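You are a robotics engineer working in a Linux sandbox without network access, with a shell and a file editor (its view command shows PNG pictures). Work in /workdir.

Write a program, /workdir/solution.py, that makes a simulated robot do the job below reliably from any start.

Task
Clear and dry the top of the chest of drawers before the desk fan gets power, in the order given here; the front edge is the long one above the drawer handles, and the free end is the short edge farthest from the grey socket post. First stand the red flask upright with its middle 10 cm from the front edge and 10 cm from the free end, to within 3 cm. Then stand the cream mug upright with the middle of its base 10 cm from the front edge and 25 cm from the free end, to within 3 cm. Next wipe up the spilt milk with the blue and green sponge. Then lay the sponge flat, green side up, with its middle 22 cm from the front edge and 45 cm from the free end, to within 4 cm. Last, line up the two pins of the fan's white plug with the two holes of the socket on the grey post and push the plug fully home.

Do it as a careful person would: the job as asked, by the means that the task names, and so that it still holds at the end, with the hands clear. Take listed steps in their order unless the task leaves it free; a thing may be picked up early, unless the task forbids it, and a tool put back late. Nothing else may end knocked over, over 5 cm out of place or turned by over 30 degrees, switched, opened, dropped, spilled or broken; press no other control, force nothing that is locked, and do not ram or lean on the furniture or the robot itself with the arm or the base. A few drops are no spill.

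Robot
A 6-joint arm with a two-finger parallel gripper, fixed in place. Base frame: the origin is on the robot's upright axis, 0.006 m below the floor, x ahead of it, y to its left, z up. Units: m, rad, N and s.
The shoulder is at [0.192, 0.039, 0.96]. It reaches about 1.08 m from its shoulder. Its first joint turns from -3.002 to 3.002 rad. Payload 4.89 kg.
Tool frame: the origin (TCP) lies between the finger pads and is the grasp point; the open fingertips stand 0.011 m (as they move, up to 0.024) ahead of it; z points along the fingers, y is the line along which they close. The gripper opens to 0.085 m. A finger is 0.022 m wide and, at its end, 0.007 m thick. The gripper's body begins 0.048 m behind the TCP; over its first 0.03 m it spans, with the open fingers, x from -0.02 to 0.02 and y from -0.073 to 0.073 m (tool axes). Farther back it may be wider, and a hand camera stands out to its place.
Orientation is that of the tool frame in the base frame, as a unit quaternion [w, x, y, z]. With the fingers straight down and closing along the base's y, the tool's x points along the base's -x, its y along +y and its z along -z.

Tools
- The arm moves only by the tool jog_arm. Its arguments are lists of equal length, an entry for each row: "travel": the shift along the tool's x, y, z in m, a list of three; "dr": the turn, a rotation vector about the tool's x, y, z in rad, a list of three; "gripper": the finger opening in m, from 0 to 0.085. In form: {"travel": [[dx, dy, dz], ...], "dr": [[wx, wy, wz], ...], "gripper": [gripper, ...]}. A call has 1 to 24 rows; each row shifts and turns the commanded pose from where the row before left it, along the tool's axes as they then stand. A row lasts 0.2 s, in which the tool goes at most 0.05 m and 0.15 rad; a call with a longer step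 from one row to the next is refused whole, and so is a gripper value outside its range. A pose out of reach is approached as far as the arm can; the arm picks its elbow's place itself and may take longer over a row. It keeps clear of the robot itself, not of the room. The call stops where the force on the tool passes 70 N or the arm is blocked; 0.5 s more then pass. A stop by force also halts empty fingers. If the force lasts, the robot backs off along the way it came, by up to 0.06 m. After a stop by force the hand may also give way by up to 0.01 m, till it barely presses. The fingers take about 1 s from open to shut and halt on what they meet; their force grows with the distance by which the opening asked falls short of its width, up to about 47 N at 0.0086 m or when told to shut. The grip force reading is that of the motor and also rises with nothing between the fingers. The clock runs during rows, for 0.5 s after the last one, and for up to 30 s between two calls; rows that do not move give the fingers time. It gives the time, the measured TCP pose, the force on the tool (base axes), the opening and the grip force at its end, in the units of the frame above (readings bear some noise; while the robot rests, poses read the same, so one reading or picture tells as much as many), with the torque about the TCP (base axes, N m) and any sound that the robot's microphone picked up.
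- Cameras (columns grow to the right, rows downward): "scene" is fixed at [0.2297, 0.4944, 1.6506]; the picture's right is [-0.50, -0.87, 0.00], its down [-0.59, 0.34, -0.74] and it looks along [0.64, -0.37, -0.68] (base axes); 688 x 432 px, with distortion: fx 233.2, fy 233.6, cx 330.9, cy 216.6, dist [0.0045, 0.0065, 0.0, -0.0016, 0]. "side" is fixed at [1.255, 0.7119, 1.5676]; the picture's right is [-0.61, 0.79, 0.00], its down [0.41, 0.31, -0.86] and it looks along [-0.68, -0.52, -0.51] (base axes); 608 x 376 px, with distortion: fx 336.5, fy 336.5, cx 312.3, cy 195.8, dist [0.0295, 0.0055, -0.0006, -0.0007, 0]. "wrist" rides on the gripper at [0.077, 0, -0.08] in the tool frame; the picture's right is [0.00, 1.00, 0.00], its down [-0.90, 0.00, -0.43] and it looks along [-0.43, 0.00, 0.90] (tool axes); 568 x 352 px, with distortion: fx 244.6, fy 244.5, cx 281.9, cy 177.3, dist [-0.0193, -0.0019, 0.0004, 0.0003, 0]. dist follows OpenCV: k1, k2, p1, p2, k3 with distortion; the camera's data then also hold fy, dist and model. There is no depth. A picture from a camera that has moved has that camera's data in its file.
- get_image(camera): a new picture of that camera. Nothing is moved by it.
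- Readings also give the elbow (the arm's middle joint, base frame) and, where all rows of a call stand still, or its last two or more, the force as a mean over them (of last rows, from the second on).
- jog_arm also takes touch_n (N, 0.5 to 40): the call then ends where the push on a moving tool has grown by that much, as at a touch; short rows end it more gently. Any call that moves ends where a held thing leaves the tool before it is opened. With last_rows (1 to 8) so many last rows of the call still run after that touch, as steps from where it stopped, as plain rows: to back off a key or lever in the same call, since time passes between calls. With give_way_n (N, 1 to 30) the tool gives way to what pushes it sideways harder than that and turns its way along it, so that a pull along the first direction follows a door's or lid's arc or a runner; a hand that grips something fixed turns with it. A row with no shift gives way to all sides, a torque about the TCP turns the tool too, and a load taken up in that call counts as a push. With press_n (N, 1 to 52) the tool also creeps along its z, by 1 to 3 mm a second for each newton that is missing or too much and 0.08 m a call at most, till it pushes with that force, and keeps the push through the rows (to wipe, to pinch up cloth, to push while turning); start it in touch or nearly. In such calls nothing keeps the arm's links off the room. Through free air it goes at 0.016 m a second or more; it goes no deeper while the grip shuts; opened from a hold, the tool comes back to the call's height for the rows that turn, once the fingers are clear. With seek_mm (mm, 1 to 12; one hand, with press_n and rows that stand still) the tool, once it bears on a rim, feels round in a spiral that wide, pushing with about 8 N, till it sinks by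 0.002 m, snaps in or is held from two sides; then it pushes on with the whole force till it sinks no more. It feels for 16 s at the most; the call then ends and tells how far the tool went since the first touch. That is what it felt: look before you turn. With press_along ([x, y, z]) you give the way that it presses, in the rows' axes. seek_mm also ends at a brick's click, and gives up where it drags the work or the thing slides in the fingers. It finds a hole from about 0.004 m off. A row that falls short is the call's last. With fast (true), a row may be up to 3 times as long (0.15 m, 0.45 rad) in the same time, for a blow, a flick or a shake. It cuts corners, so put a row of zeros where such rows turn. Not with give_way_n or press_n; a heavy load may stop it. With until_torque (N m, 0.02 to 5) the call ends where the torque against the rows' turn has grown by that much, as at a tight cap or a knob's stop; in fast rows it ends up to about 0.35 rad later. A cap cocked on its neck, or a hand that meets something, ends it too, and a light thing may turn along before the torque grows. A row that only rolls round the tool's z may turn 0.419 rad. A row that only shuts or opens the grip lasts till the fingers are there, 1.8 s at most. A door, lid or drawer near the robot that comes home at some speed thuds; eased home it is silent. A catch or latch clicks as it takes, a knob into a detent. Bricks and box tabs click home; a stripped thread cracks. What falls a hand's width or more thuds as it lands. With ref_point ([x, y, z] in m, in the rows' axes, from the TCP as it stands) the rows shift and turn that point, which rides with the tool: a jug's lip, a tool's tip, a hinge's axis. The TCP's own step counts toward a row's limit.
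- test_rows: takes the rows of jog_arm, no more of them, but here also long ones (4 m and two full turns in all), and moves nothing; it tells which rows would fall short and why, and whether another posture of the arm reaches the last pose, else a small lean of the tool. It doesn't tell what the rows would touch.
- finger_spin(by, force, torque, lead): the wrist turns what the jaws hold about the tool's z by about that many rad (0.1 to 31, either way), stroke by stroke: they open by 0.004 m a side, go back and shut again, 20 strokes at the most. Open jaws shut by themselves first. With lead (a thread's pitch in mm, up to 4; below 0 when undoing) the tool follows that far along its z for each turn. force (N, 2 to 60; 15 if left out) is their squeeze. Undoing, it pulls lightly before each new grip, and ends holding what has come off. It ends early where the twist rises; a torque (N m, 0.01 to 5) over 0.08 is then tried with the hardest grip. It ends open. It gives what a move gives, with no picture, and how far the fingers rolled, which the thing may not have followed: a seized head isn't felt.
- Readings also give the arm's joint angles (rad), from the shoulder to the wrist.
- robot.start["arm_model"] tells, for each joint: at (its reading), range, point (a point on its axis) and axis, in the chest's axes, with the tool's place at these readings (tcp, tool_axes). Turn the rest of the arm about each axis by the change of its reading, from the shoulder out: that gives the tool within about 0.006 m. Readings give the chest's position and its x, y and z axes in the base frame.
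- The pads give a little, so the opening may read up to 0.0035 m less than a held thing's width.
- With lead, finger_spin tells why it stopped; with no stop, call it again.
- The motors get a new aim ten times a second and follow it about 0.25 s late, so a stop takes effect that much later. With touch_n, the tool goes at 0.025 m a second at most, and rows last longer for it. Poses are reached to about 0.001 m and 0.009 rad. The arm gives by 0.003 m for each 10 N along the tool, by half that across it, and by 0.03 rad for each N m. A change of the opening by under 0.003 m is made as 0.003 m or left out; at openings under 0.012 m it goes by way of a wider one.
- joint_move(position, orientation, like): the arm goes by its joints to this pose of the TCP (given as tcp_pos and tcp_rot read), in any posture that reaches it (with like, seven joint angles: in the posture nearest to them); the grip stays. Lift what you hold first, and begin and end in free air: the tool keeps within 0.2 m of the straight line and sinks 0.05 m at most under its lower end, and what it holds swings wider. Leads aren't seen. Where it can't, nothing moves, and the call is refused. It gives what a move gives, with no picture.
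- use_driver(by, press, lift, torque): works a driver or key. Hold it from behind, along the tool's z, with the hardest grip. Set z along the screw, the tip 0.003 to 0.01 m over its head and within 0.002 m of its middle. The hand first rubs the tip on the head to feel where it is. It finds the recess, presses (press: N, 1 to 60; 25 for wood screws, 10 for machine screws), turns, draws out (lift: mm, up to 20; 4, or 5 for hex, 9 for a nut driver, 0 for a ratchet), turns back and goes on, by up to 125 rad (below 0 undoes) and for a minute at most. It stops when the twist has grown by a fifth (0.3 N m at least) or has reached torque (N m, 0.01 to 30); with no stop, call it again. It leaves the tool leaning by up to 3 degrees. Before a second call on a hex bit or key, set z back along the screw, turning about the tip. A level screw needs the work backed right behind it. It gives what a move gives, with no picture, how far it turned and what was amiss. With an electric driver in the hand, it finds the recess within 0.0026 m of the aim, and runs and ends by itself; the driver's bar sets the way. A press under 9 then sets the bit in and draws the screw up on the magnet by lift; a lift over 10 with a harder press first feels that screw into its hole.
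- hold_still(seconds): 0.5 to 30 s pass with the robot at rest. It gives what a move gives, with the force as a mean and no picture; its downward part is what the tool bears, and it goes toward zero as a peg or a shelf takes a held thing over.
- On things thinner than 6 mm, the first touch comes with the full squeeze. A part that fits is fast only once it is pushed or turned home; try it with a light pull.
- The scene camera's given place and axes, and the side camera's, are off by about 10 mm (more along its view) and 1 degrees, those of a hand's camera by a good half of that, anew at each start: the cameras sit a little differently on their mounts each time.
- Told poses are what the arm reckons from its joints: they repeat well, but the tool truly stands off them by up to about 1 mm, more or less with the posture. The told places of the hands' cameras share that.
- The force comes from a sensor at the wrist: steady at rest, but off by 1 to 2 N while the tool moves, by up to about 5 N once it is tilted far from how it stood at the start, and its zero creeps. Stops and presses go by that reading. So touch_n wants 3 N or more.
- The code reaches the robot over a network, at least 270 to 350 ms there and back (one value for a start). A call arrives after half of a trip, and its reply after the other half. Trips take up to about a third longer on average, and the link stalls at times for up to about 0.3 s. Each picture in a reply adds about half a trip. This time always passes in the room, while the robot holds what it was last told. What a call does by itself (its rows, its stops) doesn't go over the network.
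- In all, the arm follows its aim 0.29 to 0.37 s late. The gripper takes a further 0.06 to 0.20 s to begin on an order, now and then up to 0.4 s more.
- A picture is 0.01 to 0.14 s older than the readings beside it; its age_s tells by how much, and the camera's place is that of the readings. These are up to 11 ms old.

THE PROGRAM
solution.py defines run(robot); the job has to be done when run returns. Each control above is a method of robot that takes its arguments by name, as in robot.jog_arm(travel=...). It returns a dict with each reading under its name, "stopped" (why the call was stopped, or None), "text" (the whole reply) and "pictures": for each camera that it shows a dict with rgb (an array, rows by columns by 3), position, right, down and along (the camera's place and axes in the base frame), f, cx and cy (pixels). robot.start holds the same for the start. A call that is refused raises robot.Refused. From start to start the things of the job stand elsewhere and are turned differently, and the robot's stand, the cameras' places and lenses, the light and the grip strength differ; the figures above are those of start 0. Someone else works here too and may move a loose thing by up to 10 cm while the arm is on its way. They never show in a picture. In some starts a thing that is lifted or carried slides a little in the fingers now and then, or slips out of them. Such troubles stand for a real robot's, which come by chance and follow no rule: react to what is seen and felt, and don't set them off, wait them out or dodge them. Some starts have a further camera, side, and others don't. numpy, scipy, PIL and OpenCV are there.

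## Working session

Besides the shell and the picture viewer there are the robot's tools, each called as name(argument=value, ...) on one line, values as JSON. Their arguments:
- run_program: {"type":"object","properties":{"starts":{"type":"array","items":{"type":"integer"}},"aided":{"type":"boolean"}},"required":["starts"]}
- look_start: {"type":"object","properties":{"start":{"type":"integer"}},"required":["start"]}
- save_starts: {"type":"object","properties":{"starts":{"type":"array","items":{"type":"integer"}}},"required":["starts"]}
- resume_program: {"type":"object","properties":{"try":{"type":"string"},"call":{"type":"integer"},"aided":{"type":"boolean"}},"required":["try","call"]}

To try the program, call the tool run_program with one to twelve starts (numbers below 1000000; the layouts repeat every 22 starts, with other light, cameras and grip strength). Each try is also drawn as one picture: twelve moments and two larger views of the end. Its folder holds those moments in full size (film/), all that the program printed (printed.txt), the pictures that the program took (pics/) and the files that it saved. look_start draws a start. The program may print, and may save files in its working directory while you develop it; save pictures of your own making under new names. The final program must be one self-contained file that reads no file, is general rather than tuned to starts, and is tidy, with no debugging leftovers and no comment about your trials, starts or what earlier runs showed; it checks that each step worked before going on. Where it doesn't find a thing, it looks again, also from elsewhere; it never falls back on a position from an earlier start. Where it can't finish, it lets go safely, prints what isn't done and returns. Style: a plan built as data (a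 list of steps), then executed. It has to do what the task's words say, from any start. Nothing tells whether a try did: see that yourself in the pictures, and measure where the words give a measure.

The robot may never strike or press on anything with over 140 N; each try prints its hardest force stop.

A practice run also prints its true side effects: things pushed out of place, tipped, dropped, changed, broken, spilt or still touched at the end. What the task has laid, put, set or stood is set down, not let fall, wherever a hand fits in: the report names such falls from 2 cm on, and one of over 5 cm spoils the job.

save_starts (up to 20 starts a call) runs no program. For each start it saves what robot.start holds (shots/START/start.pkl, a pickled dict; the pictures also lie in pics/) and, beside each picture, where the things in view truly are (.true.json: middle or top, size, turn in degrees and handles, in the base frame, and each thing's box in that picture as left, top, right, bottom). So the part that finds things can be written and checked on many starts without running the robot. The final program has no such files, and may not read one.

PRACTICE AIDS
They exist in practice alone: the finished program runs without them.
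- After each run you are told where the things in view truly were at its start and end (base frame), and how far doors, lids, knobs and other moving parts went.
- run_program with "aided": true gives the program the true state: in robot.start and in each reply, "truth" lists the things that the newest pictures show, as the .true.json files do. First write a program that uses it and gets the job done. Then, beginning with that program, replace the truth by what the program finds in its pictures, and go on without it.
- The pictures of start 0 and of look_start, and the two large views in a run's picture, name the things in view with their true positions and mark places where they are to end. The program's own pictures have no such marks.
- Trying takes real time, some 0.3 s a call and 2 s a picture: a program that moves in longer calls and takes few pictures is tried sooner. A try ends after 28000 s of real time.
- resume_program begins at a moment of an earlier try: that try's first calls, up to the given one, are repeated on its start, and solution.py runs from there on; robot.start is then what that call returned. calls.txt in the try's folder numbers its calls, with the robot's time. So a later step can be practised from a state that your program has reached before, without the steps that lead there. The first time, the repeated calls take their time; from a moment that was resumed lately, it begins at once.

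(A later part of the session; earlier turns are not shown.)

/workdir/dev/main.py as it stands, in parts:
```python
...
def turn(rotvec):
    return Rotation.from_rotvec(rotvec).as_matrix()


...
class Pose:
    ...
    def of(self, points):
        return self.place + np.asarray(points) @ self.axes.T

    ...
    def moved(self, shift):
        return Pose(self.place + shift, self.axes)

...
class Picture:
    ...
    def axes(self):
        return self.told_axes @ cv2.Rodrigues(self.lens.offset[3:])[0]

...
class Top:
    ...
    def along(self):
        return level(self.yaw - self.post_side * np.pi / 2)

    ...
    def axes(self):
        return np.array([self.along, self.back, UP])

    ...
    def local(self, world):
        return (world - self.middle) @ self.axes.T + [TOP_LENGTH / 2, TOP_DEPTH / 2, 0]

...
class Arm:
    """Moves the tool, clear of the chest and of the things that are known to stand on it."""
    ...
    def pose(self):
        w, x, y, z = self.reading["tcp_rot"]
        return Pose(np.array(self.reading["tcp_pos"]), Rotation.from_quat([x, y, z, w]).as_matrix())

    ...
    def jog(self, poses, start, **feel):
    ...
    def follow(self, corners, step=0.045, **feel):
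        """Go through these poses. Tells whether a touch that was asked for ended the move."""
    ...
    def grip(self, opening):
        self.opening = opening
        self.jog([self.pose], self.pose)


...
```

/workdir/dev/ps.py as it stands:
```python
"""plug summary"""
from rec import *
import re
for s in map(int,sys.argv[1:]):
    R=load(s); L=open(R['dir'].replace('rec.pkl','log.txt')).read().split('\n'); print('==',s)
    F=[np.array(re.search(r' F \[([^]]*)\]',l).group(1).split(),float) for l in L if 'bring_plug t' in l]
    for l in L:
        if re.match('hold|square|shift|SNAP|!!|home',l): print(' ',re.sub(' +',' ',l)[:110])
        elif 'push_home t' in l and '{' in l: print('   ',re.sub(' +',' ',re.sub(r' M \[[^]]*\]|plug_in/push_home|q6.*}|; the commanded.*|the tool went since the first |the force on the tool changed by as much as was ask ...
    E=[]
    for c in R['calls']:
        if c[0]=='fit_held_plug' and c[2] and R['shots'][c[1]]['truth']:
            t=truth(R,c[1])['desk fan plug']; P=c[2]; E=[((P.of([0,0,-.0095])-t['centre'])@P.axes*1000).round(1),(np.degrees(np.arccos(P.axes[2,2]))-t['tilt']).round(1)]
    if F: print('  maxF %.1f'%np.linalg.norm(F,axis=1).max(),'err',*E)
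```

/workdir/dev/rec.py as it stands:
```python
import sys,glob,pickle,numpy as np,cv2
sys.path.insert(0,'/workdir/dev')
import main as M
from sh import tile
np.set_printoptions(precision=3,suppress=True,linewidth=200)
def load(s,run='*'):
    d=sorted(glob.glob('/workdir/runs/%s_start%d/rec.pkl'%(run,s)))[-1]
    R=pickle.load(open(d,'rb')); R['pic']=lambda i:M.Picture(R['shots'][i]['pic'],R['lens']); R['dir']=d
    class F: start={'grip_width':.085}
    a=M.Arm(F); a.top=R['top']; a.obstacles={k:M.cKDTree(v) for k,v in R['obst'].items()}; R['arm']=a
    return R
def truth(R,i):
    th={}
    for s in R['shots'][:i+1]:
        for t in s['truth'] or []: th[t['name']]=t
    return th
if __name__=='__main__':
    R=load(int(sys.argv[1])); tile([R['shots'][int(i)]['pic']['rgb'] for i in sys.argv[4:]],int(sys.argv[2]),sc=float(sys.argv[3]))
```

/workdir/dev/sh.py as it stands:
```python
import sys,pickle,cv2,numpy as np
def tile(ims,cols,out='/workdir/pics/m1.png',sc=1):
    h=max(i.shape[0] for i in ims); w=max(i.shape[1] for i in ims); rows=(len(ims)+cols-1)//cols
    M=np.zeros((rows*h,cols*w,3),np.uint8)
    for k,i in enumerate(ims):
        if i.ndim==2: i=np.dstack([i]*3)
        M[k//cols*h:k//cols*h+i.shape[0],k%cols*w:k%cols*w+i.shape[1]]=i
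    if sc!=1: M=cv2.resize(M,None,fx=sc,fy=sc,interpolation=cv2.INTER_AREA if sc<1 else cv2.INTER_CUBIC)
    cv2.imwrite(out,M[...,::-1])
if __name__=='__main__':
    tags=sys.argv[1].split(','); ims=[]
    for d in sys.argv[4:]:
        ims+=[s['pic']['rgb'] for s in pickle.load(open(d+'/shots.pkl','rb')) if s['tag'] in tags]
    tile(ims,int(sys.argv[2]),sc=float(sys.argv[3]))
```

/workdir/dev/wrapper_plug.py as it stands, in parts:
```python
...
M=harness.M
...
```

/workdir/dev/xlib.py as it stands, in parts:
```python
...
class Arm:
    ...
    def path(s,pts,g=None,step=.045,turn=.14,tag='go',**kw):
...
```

```bash
cd /workdir/dev && python3 ps.py 1 12 2 14 9; head -3 ../runs/016_start19/log.txt | cut -c1-330; python3 -c "
import pickle
for s in range(22):
    r=pickle.load(open('/workdir/shots/%d/start.pkl'%s,'rb')); print(s,[round(x,2) for x in r['tcp_pos']],round(r['joint angles'][0],1),round(r['joint angles'][6],1),end=' | ')
"; python3 rec.py 1 3 .8 28 29 30; cp ../pics/m1.png ../pics/m2.png; python3 rec.py 14 3 .8 -3 -2 -1; python3 -c "
import cv2,numpy as np; cv2.imwrite('/workdir/pics/m1.png',np.vstack([cv2.imread('/workdir/pics/m%d.png'%i) for i in (2,1)]))"
```

```text
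== 1
  hold 4.29 287 90 0 0 0 -0.008 0.026 0 6 wound q6 0.4 regrip [0.81 1.12]
  square 4.118677530218388 False [-0. -0.0082 0.0175] [ 0.0001 -0.0218 -0.9998]
  shift [-0.0697 -0.0059 0. ]
  !! Setback in trying to plug in the fan: the plug is not between the fingers
  !! Not done: plug in the fan
== 12
  hold 2.19 229 -90 10 0 0 -0.008 0.044 0 0 wound q6 -3.0 [0.87 1.06]
  square 4.407842855859209 True [0. 0.0119 0.0197] [ 0. -0.6403 -0.7681]
  home [0.8599 0.0758 0.1428]
    96 t210 [0.8409 0.0763 0.1429] F [-1.4 2.8 -9.4] g 0.036 51 ["stopped in row 5: 
    97 t220 [0.8555 0.0766 0.1406] F [-4.1 5.7 -6.6] g 0.036 52 ['touch: [0.0008, -0.0135, -0.0028]', 'stopped in row 12: it sank and bears again, or is held from two sides
    98 t223 [0.8564 0.0766 0.1407] F [-9.1 52.5 -7.1] g 0.036 52 
  SNAP False
  !! All done.
  maxF 11.3 err [-0.1 -2.3 -0.7] -1.1
== 2
  hold 1.11 -63 90 -10 0 -10 0 0.011 0 11 q6 0.9 [0.89 1.12]
  square 9.07911000260254 True [0. 0.0026 0.0161] [-0.0002 -0.1588 -0.9873]
  home [0.8649 0.0771 0.1316]
    103 t233 [0.846 0.0773 0.1324] F [ 4.6 -1.2 -6.8] g 0.036 42 ["stopped in row 5: 
    104 t238 [0.8639 0.0783 0.1338] F [ 3.1 1.3 -7.2] g 0.036 42 ['touch: [0.0025, -0.0166, 0.0003]', 'heard: snap', 'stopped in row 12: it sank and bears again, or is held f
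  SNAP True
  !! All done.
  maxF 9.7 err [-0.6  2.   1.8] 1.8
== 14
  !! Setback in trying to stand the mug at its spot: the mug has slipped in the fingers
  hold 2.53 -44 90 20 0 0 0 0.01 0 0 q6 1.0 regrip [0.94 1.1 ]
  !! Setback in trying to plug in the fan: the plug is not between the fingers
  !! Not done: plug in the fan
== 9
  hold 1.59 -104 90 -50 0 0 0.008 0.014 0 34 q6 0.1 [0.89 1.14]
  square 1.65680517929068 True [0. 0.0204 0.0092] [ 0. -0.7965 -0.6046]
  home [0.8713 0.0766 0.15 ]
    100 t220 [0.8544 0.077 0.1505] F [-0.5 0.2 -2.9] g 0.036 47 ["stopped in row 6: 
    101 t230 [0.8651 0.078 0.1509] F [-2.4 3.4 -1.5] g 0.036 46 ['touch: [0.0017, -0.0067, 0.0]', 'stopped in row 12: it sank and bears again, or is held from two sides
    102 t233 [0.8666 0.0779 0.1514] F [-13.9 49.6 -1.7] g 0.036 47 
  SNAP False
  !! All done.
  maxF 3.6 err [0.3 1.  0.1] 2.1
1 find_top t1 [ 0.209  -0.3273  1.2887] F [ 0.2 -0.1  0. ] M [ 0.02  0.02 -0.01] g 0.0851 0 q6 -1.52  ["out of reach, approached as far as the arm can: row 1 (row 1: the arm would meet the robot's body; short by 0.037 m and 0.0 rad)"]
!! Setback in trying to find the top of the chest: the arm fell short of its aim
2 let_go/grip t2 [ 0.209  -0.3273  1.2887] F [-0.1 -0.2 -0.1] M [ 0.02 -0.02 -0.01] g 0.0851 0 q6 -1.52  
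0 [0.28, -0.27, 1.41] -1.3 -1.3 | 1 [0.33, -0.28, 1.35] -1.2 -1.2 | 2 [0.36, -0.3, 1.29] -1.1 -1.1 | 3 [0.36, 0.14, 1.33] 0.0 0.0 | 4 [0.47, 0.0, 1.28] -0.3 -0.3 | 5 [0.45, 0.18, 1.28] 0.1 0.1 | 6 [0.36, -0.14, 1.36] -0.8 -0.8 | 7 [0.44, -0.03, 1.35] -0.4 -0.4 | 8 [0.42, 0.19, 1.29] 0.2 0.2 | 9 [0.35, 0.17, 1.32] 0.1 0.1 | 10 [0.39, 0.04, 1.35] -0.3 -0.3 | 11 [0.33, -0.21, 1.36] -1.1 -1.1 | 12 [0.42, -0.22, 1.27] -0.9 -0.9 | 13 [0.46, 0.11, 1.27] -0.1 -0.1 | 14 [0.42, -0.18, 1.27] -0.8 -0.8 | 15 [0.39, -0.03, 1.3] -0.5 -0.5 | 16 [0.39, 0.02, 1.33] -0.4 -0.4 | 17 [0.35, 0.17, 1.33] 0.1 0.1 | 18 [0.35, -0.17, 1.35] -0.9 -0.9 | 19 [0.21, -0.33, 1.29] -1.5 -1.5 | 20 [0.33, 0.21, 1.34] 0.3 0.3 | 21 [0.28, 0.27, 1.28] 0.5 0.5 | 
```

View /workdir/pics/m1.png

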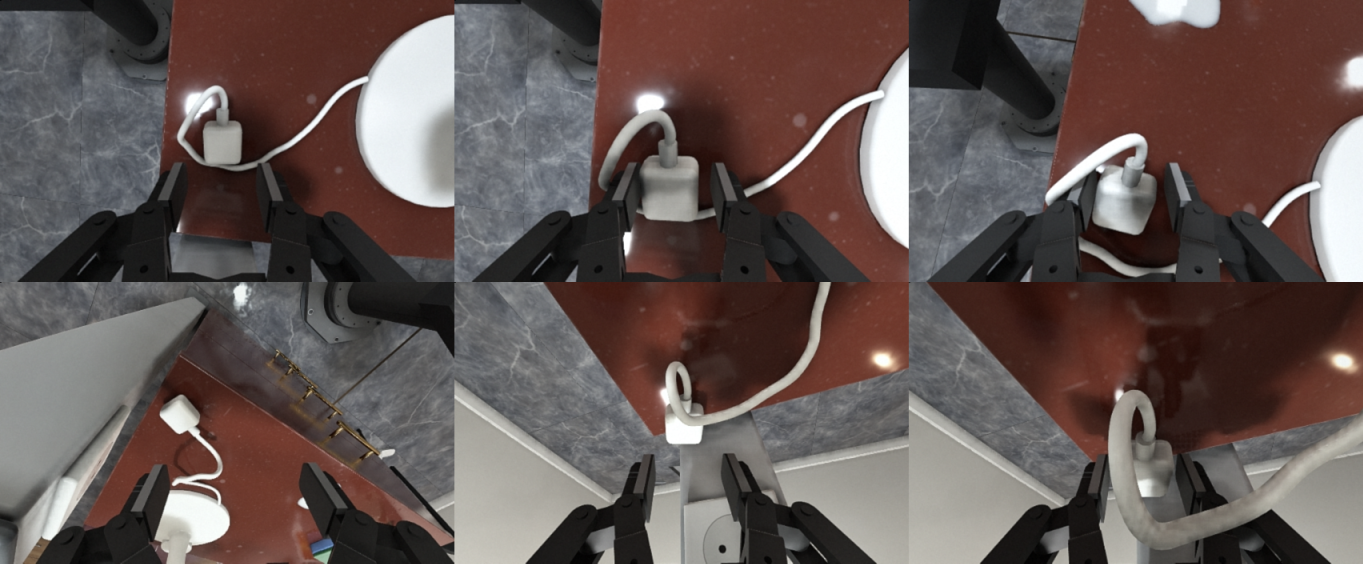

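```bash
cd /workdir/dev && for s in 9 12 2; do grep 'push_home t' ../runs/016_start$s/log.txt | tail -4 | sed 's/plug_in.push_home//; s/  */ /g' | cut -c1-90; done; python3 -c "
import pickle
r=pickle.load(open('/workdir/shots/19/start.pkl','rb')); m=r['arm_model']
print([j['range'] for j in (m['joints'] if 'joints' in m else list(m.values())[0]['joints'])])"
cat > ../solution.py <<'E'
import sys; sys.path.insert(0,'/workdir/dev')
from rec import *
def run(robot):
    R=load(9,'016'); a=M.Arm(robot); top=R['top']; a.opening=0.0
    def rep(t): print(t,top.local(a.pose.place).round(4)*1000,(top.axes@a.force).round(1),(top.axes@a.reading['moment']).round(2),'snap' in a.reading['text'])
    way=(top.along@a.pose.axes).tolist(); rep('s')
    a.jog([a.pose]*14,a.pose,press_n=52,press_along=way,give_way_n=2); rep('give')
    p=a.pose; c=R['socket']
    def piv(v): r=M.turn(v); return M.Pose(c+r@(p.place-c),r@p.axes)
    for v in (top.back*.03,-top.back*.03,M.UP*.03,-M.UP*.03):
        a.follow([piv(v)]*3,press_n=52,press_along=way); rep('wig')
E
```

```text
99 t218 [0.8483 0.0766 0.1498] F [-1. 0.2 -3.4] M [-0.13 -0.15 0.07] g 0.036 47 q6 0.69 
100 t220 [0.8544 0.077 0.1505] F [-0.5 0.2 -2.9] M [-0.12 -0.17 0.11] g 0.036 47 q6 0.69 {
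101 t230 [0.8651 0.078 0.1509] F [-2.4 3.4 -1.5] M [-0.19 -0.12 0.17] g 0.036 46 q6 0.70 {
102 t233 [0.8666 0.0779 0.1514] F [-13.9 49.6 -1.7] M [ 0.25 -0.13 -0.04] g 0.036 47 q6 0.
95 t208 [0.8365 0.0759 0.1429] F [ -0.5 3.8 -10.2] M [-0.36 -0.31 0.59] g 0.036 51 q6 -2.6
96 t210 [0.8409 0.0763 0.1429] F [-1.4 2.8 -9.4] M [-0.41 -0.32 0.55] g 0.036 51 q6 -2.64 
97 t220 [0.8555 0.0766 0.1406] F [-4.1 5.7 -6.6] M [-0.48 -0.36 0.57] g 0.036 52 q6 -2.62 
98 t223 [0.8564 0.0766 0.1407] F [-9.1 52.5 -7.1] M [ 0. -0.32 0.38] g 0.036 52 q6 -2.62 {
100 t229 [0.8397 0.0768 0.1331] F [ 4.5 -1.7 -7.6] M [-0.85 -0.09 -0.6 ] g 0.036 42 q6 0.2
102 t231 [0.8416 0.0774 0.132 ] F [ 4.6 -1.8 -7.9] M [-0.91 -0.09 -0.61] g 0.036 42 q6 0.2
103 t233 [0.846 0.0773 0.1324] F [ 4.6 -1.2 -6.8] M [-0.84 -0.09 -0.6 ] g 0.036 42 q6 0.19
104 t238 [0.8639 0.0783 0.1338] F [ 3.1 1.3 -7.2] M [-0.93 -0.08 -0.4 ] g 0.036 42 q6 0.18Traceback (most recent call last):
  File "<string>", line 4, in <module>
    print([j['range'] for j in (m['joints'] if 'joints' in m else list(m.values())[0]['joints'])])
                                                                  ~~~~~~~~~~~~~~~~~~~^^^^^^^^^^
TypeError: list indices must be integers or slices, not str
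```

resume_program(try="016_start9", call=101)

```text
start 9: the program ran to its end; ended at 241 s after 5 calls; force stops 0; side effects: fan plug is still touched; fan socket is still touched; sponge was laid on the spill, not wiped over it; picture: runs/017_start9/film.png
truly, at the start (base frame, m): vacuum flask middle [0.584, 0.326, 1.043], turned -179.0 degrees; chest top top [0.692, 0.066, 0.917], turned -84.0 degrees; mug middle [0.526, -0.119, 0.964], turned -174.0 degrees; sponge middle [0.742, 0.109, 0.933]; desk fan plug middle [0.583, -0.293, 0.935], turned -138.0 degrees; socket middle [0.583, -0.413, 1.047], turned -174.0 degrees; flask cup middle [0.584, 0.326, 1.149], turned -179.0 degrees
truly, at the end (base frame, m): vacuum flask middle [0.514, 0.391, 1.043], turned -179.0 degrees; chest top top [0.692, 0.066, 0.917], turned -84.0 degrees; mug middle [0.519, 0.231, 0.964], turned -150.0 degrees; sponge middle [0.742, 0.109, 0.933]; desk fan plug middle [0.581, -0.397, 1.047], turned -174.0 degrees; socket middle [0.583, -0.413, 1.047], turned -174.0 degrees; desk fan cord middle [0.619, -0.29, 0.973]; desk fan middle [0.794, -0.189, 1.116], turned 116.0 degrees; desk fan vanes middle [0.832, -0.171, 1.182], turned to -0.0 degrees (shut 0.0, open 180.0)
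truly, parts that move: desk fan vanes turns from 0 (shut) to 180 (open) degrees: -0 at the start, -0 to -0 on the way, -0 at the end; spray bottle trigger turns from 0 (shut) to 20 (open) degrees: -0 at the start, -0 to -0 on the way, -0 at the end; top chest drawer slides from 0 (shut) to 381 (open) mm: -0 at the start, -0 to -0 on the way, -0 at the end; second chest drawer slides from 0 (shut) to 381 (open) mm: 0 at the start, 0 to 0 on the way, 0 at the end
s [865.2  77.9 151. ] [-3.6 -2.  -1.5] [ 0.1  -0.2   0.17] False
give [871.8  77.4 151.1] [-49.8   0.6  -0.9] [0.11 0.04 0.23] False
wig [872.3  77.2 151.6] [-51.9  -4.7  -1.4] [ 0.22 -0.14  0.32] False
wig [871.7  77.2 150.7] [-52.5  -4.9  -0.6] [0.51 0.95 0.57] False
wig [871.7  77.1 150.6] [-51.   -1.2  -2.5] [ 0.55  0.77 -0.15] False
wig [871.7  77.2 150.6] [-50.5  -3.5  -2.7] [0.63 0.78 0.75] False
```

```bash
cd /workdir/dev && python3 -c "
import pickle
r=pickle.load(open('/workdir/shots/19/start.pkl','rb')); m=r['arm_model']
print(m['range'])"
cat > ../solution.py <<'E'
import sys; sys.path.insert(0,'/workdir/dev')
from rec import *
def run(robot):
    R=load(9,'016'); a=M.Arm(robot); top=R['top']; a.opening=0.0
    def rep(t): print(t,top.local(a.pose.place).round(4)*1000,(top.axes@a.force).round(1),(top.axes@a.reading['moment']).round(2),'snap' in a.reading['text'])
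    way=(top.along@a.pose.axes).tolist(); rep('s')
    a.grip(.05); a.follow([a.pose.moved(-top.along*.04)],.01); a.grip(0)
    tip=a.pose.of([np.copysign(.011,way[0]),0,.024]); goal=a.pose.moved(R['socket']-top.along*.024-tip); print(top.local(goal.place))
    a.follow([goal.moved(-top.along*.02)]); a.follow([goal],.003,touch_n=4); rep('touch')
    a.jog([a.pose]*14,a.pose,press_n=52,press_along=way,give_way_n=2); rep('push')
    a.follow([a.pose.moved(-top.along*.04)],.01)
E
```

```text
[[-2.96706, 2.96706], [-1.65806, 1.95477], [0.0, 0.0], [0.03491, 2.86234], [-1.15192, 4.76475], [-2.96706, 2.96706], [-3.05433, 3.05433]]
```

resume_program(try="016_start9", call=101)

```text
start 9: the program ran to its end; ended at 246 s after 7 calls; force stops 0; side effects: sponge was laid on the spill, not wiped over it; picture: runs/018_start9/film.png
truly, at the start (base frame, m): vacuum flask middle [0.584, 0.326, 1.043], turned -179.0 degrees; chest top top [0.692, 0.066, 0.917], turned -84.0 degrees; mug middle [0.526, -0.119, 0.964], turned -174.0 degrees; sponge middle [0.742, 0.109, 0.933]; desk fan plug middle [0.583, -0.293, 0.935], turned -138.0 degrees; socket middle [0.583, -0.413, 1.047], turned -174.0 degrees; flask cup middle [0.584, 0.326, 1.149], turned -179.0 degrees
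truly, at the end (base frame, m): vacuum flask middle [0.514, 0.391, 1.043], turned -179.0 degrees; chest top top [0.692, 0.066, 0.917], turned -84.0 degrees; mug middle [0.519, 0.231, 0.964], turned -150.0 degrees; sponge middle [0.742, 0.109, 0.933]; desk fan plug middle [0.582, -0.399, 1.047], turned -174.0 degrees; socket middle [0.583, -0.413, 1.047], turned -174.0 degrees; desk fan cord middle [0.619, -0.291, 0.973]; desk fan middle [0.794, -0.189, 1.116], turned 116.0 degrees; desk fan vanes middle [0.832, -0.171, 1.182], turned to -0.0 degrees (shut 0.0, open 180.0)
truly, parts that move: desk fan vanes turns from 0 (shut) to 180 (open) degrees: -0 at the start, -0 to -0 on the way, -0 at the end
s [865.2  77.9 151. ] [-3.6 -2.  -1.5] [ 0.1  -0.2   0.17] False
[0.846 0.077 0.143]
touch [839.6  77.3 142.8] [-0.8 -0.7 -1.6] [ 0.13 -0.13  0.08] False
push [849.2  76.6 144.8] [-50.   -0.6   3.4] [0.13 0.58 0.  ] True
```

```bash
cd /workdir/dev && ls ../runs/016_start2/film | head -20 | tr '\n' ' '; grep 'bring_plug t' ../runs/016_start2/log.txt | sed 's/plug_in.bring_plug//; s/  */ /g' | cut -c1-70;  python3 rec.py 2 4 .6 28 29 30 31 32 33 -2 -1
```

```text
00_0s.png 01_19s.png 02_37s.png 03_50s.png 04_70s.png 05_90s.png 06_113s.png 07_135s.png 08_162s.png 09_181s.png 10_218s.png 11_244s.png 91 t218 [0.803 0.0852 0.0815] F [ 0.5 0. -2.2] M [-0.01 0.03 -0.02] g 
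93 t222 [0.8104 0.081 0.1033] F [ 2.7 -1.1 -5.6] M [-0.32 0.11 -0.26] 
95 t224 [0.8195 0.0784 0.1265] F [ 5.1 -2.1 -7.8] M [-0.84 -0.02 -0.67
97 t226 [0.8199 0.0771 0.1316] F [ 4.8 -2.1 -8.2] M [-0.93 -0.1 -0.65]
```

View /workdir/pics/m1.png

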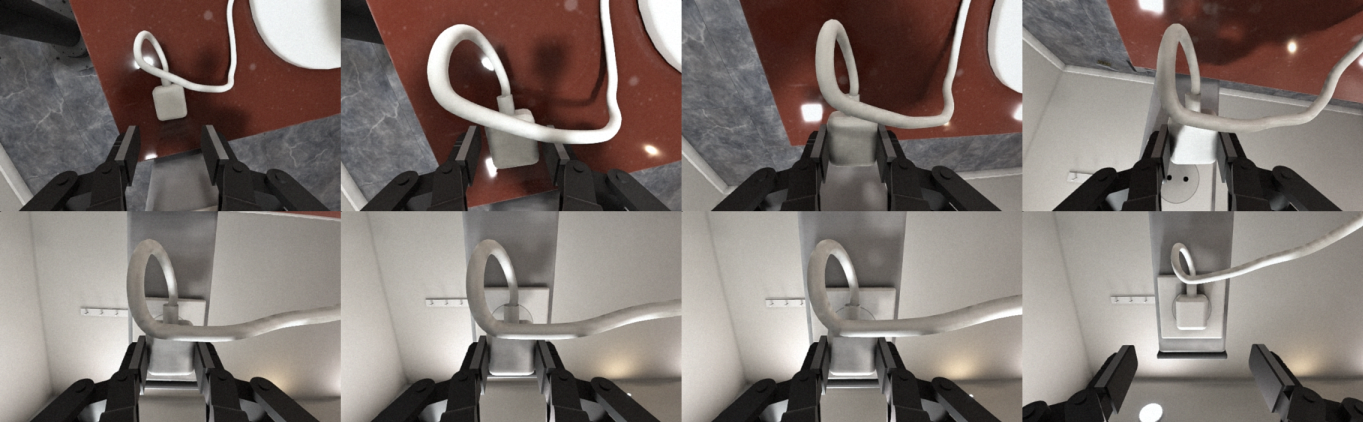

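```bash
cd /workdir/dev && for s in 2 12; do grep 'plug_in/grip t' ../runs/016_start$s/log.txt | tail -1 | sed 's/  */ /g' | cut -c1-90; done; grep 'bring_plug t' ../runs/016_start12/log.txt | sed 's/plug_in.bring_plug//; s/  */ /g' | cut -c1-70;  python3 rec.py 12 4 .6 29 30 31 32 33 34 -2 -1
```

```text
107 plug_in/grip t244 [0.7962 0.08 0.1438] F [ 4.6 -2.8 -6.2] M [-0.86 -0.08 -0.66] g 0.08
101 plug_in/grip t230 [0.8206 0.0777 0.1848] F [-4.3 0.4 -5. ] M [-0.57 -0.39 0.42] g 0.08
86 t199 [0.7258 0.0529 0.0946] F [-0.9 0.9 -2.9] M [-0.1 -0.15 0.05] g
88 t202 [0.7982 0.0721 0.1325] F [-0.9 3.6 -9.2] M [-0.35 -0.35 0.51] 
90 t204 [0.8157 0.0756 0.1427] F [ -0.4 3.9 -10.6] M [-0.36 -0.3 0.6 ]
```

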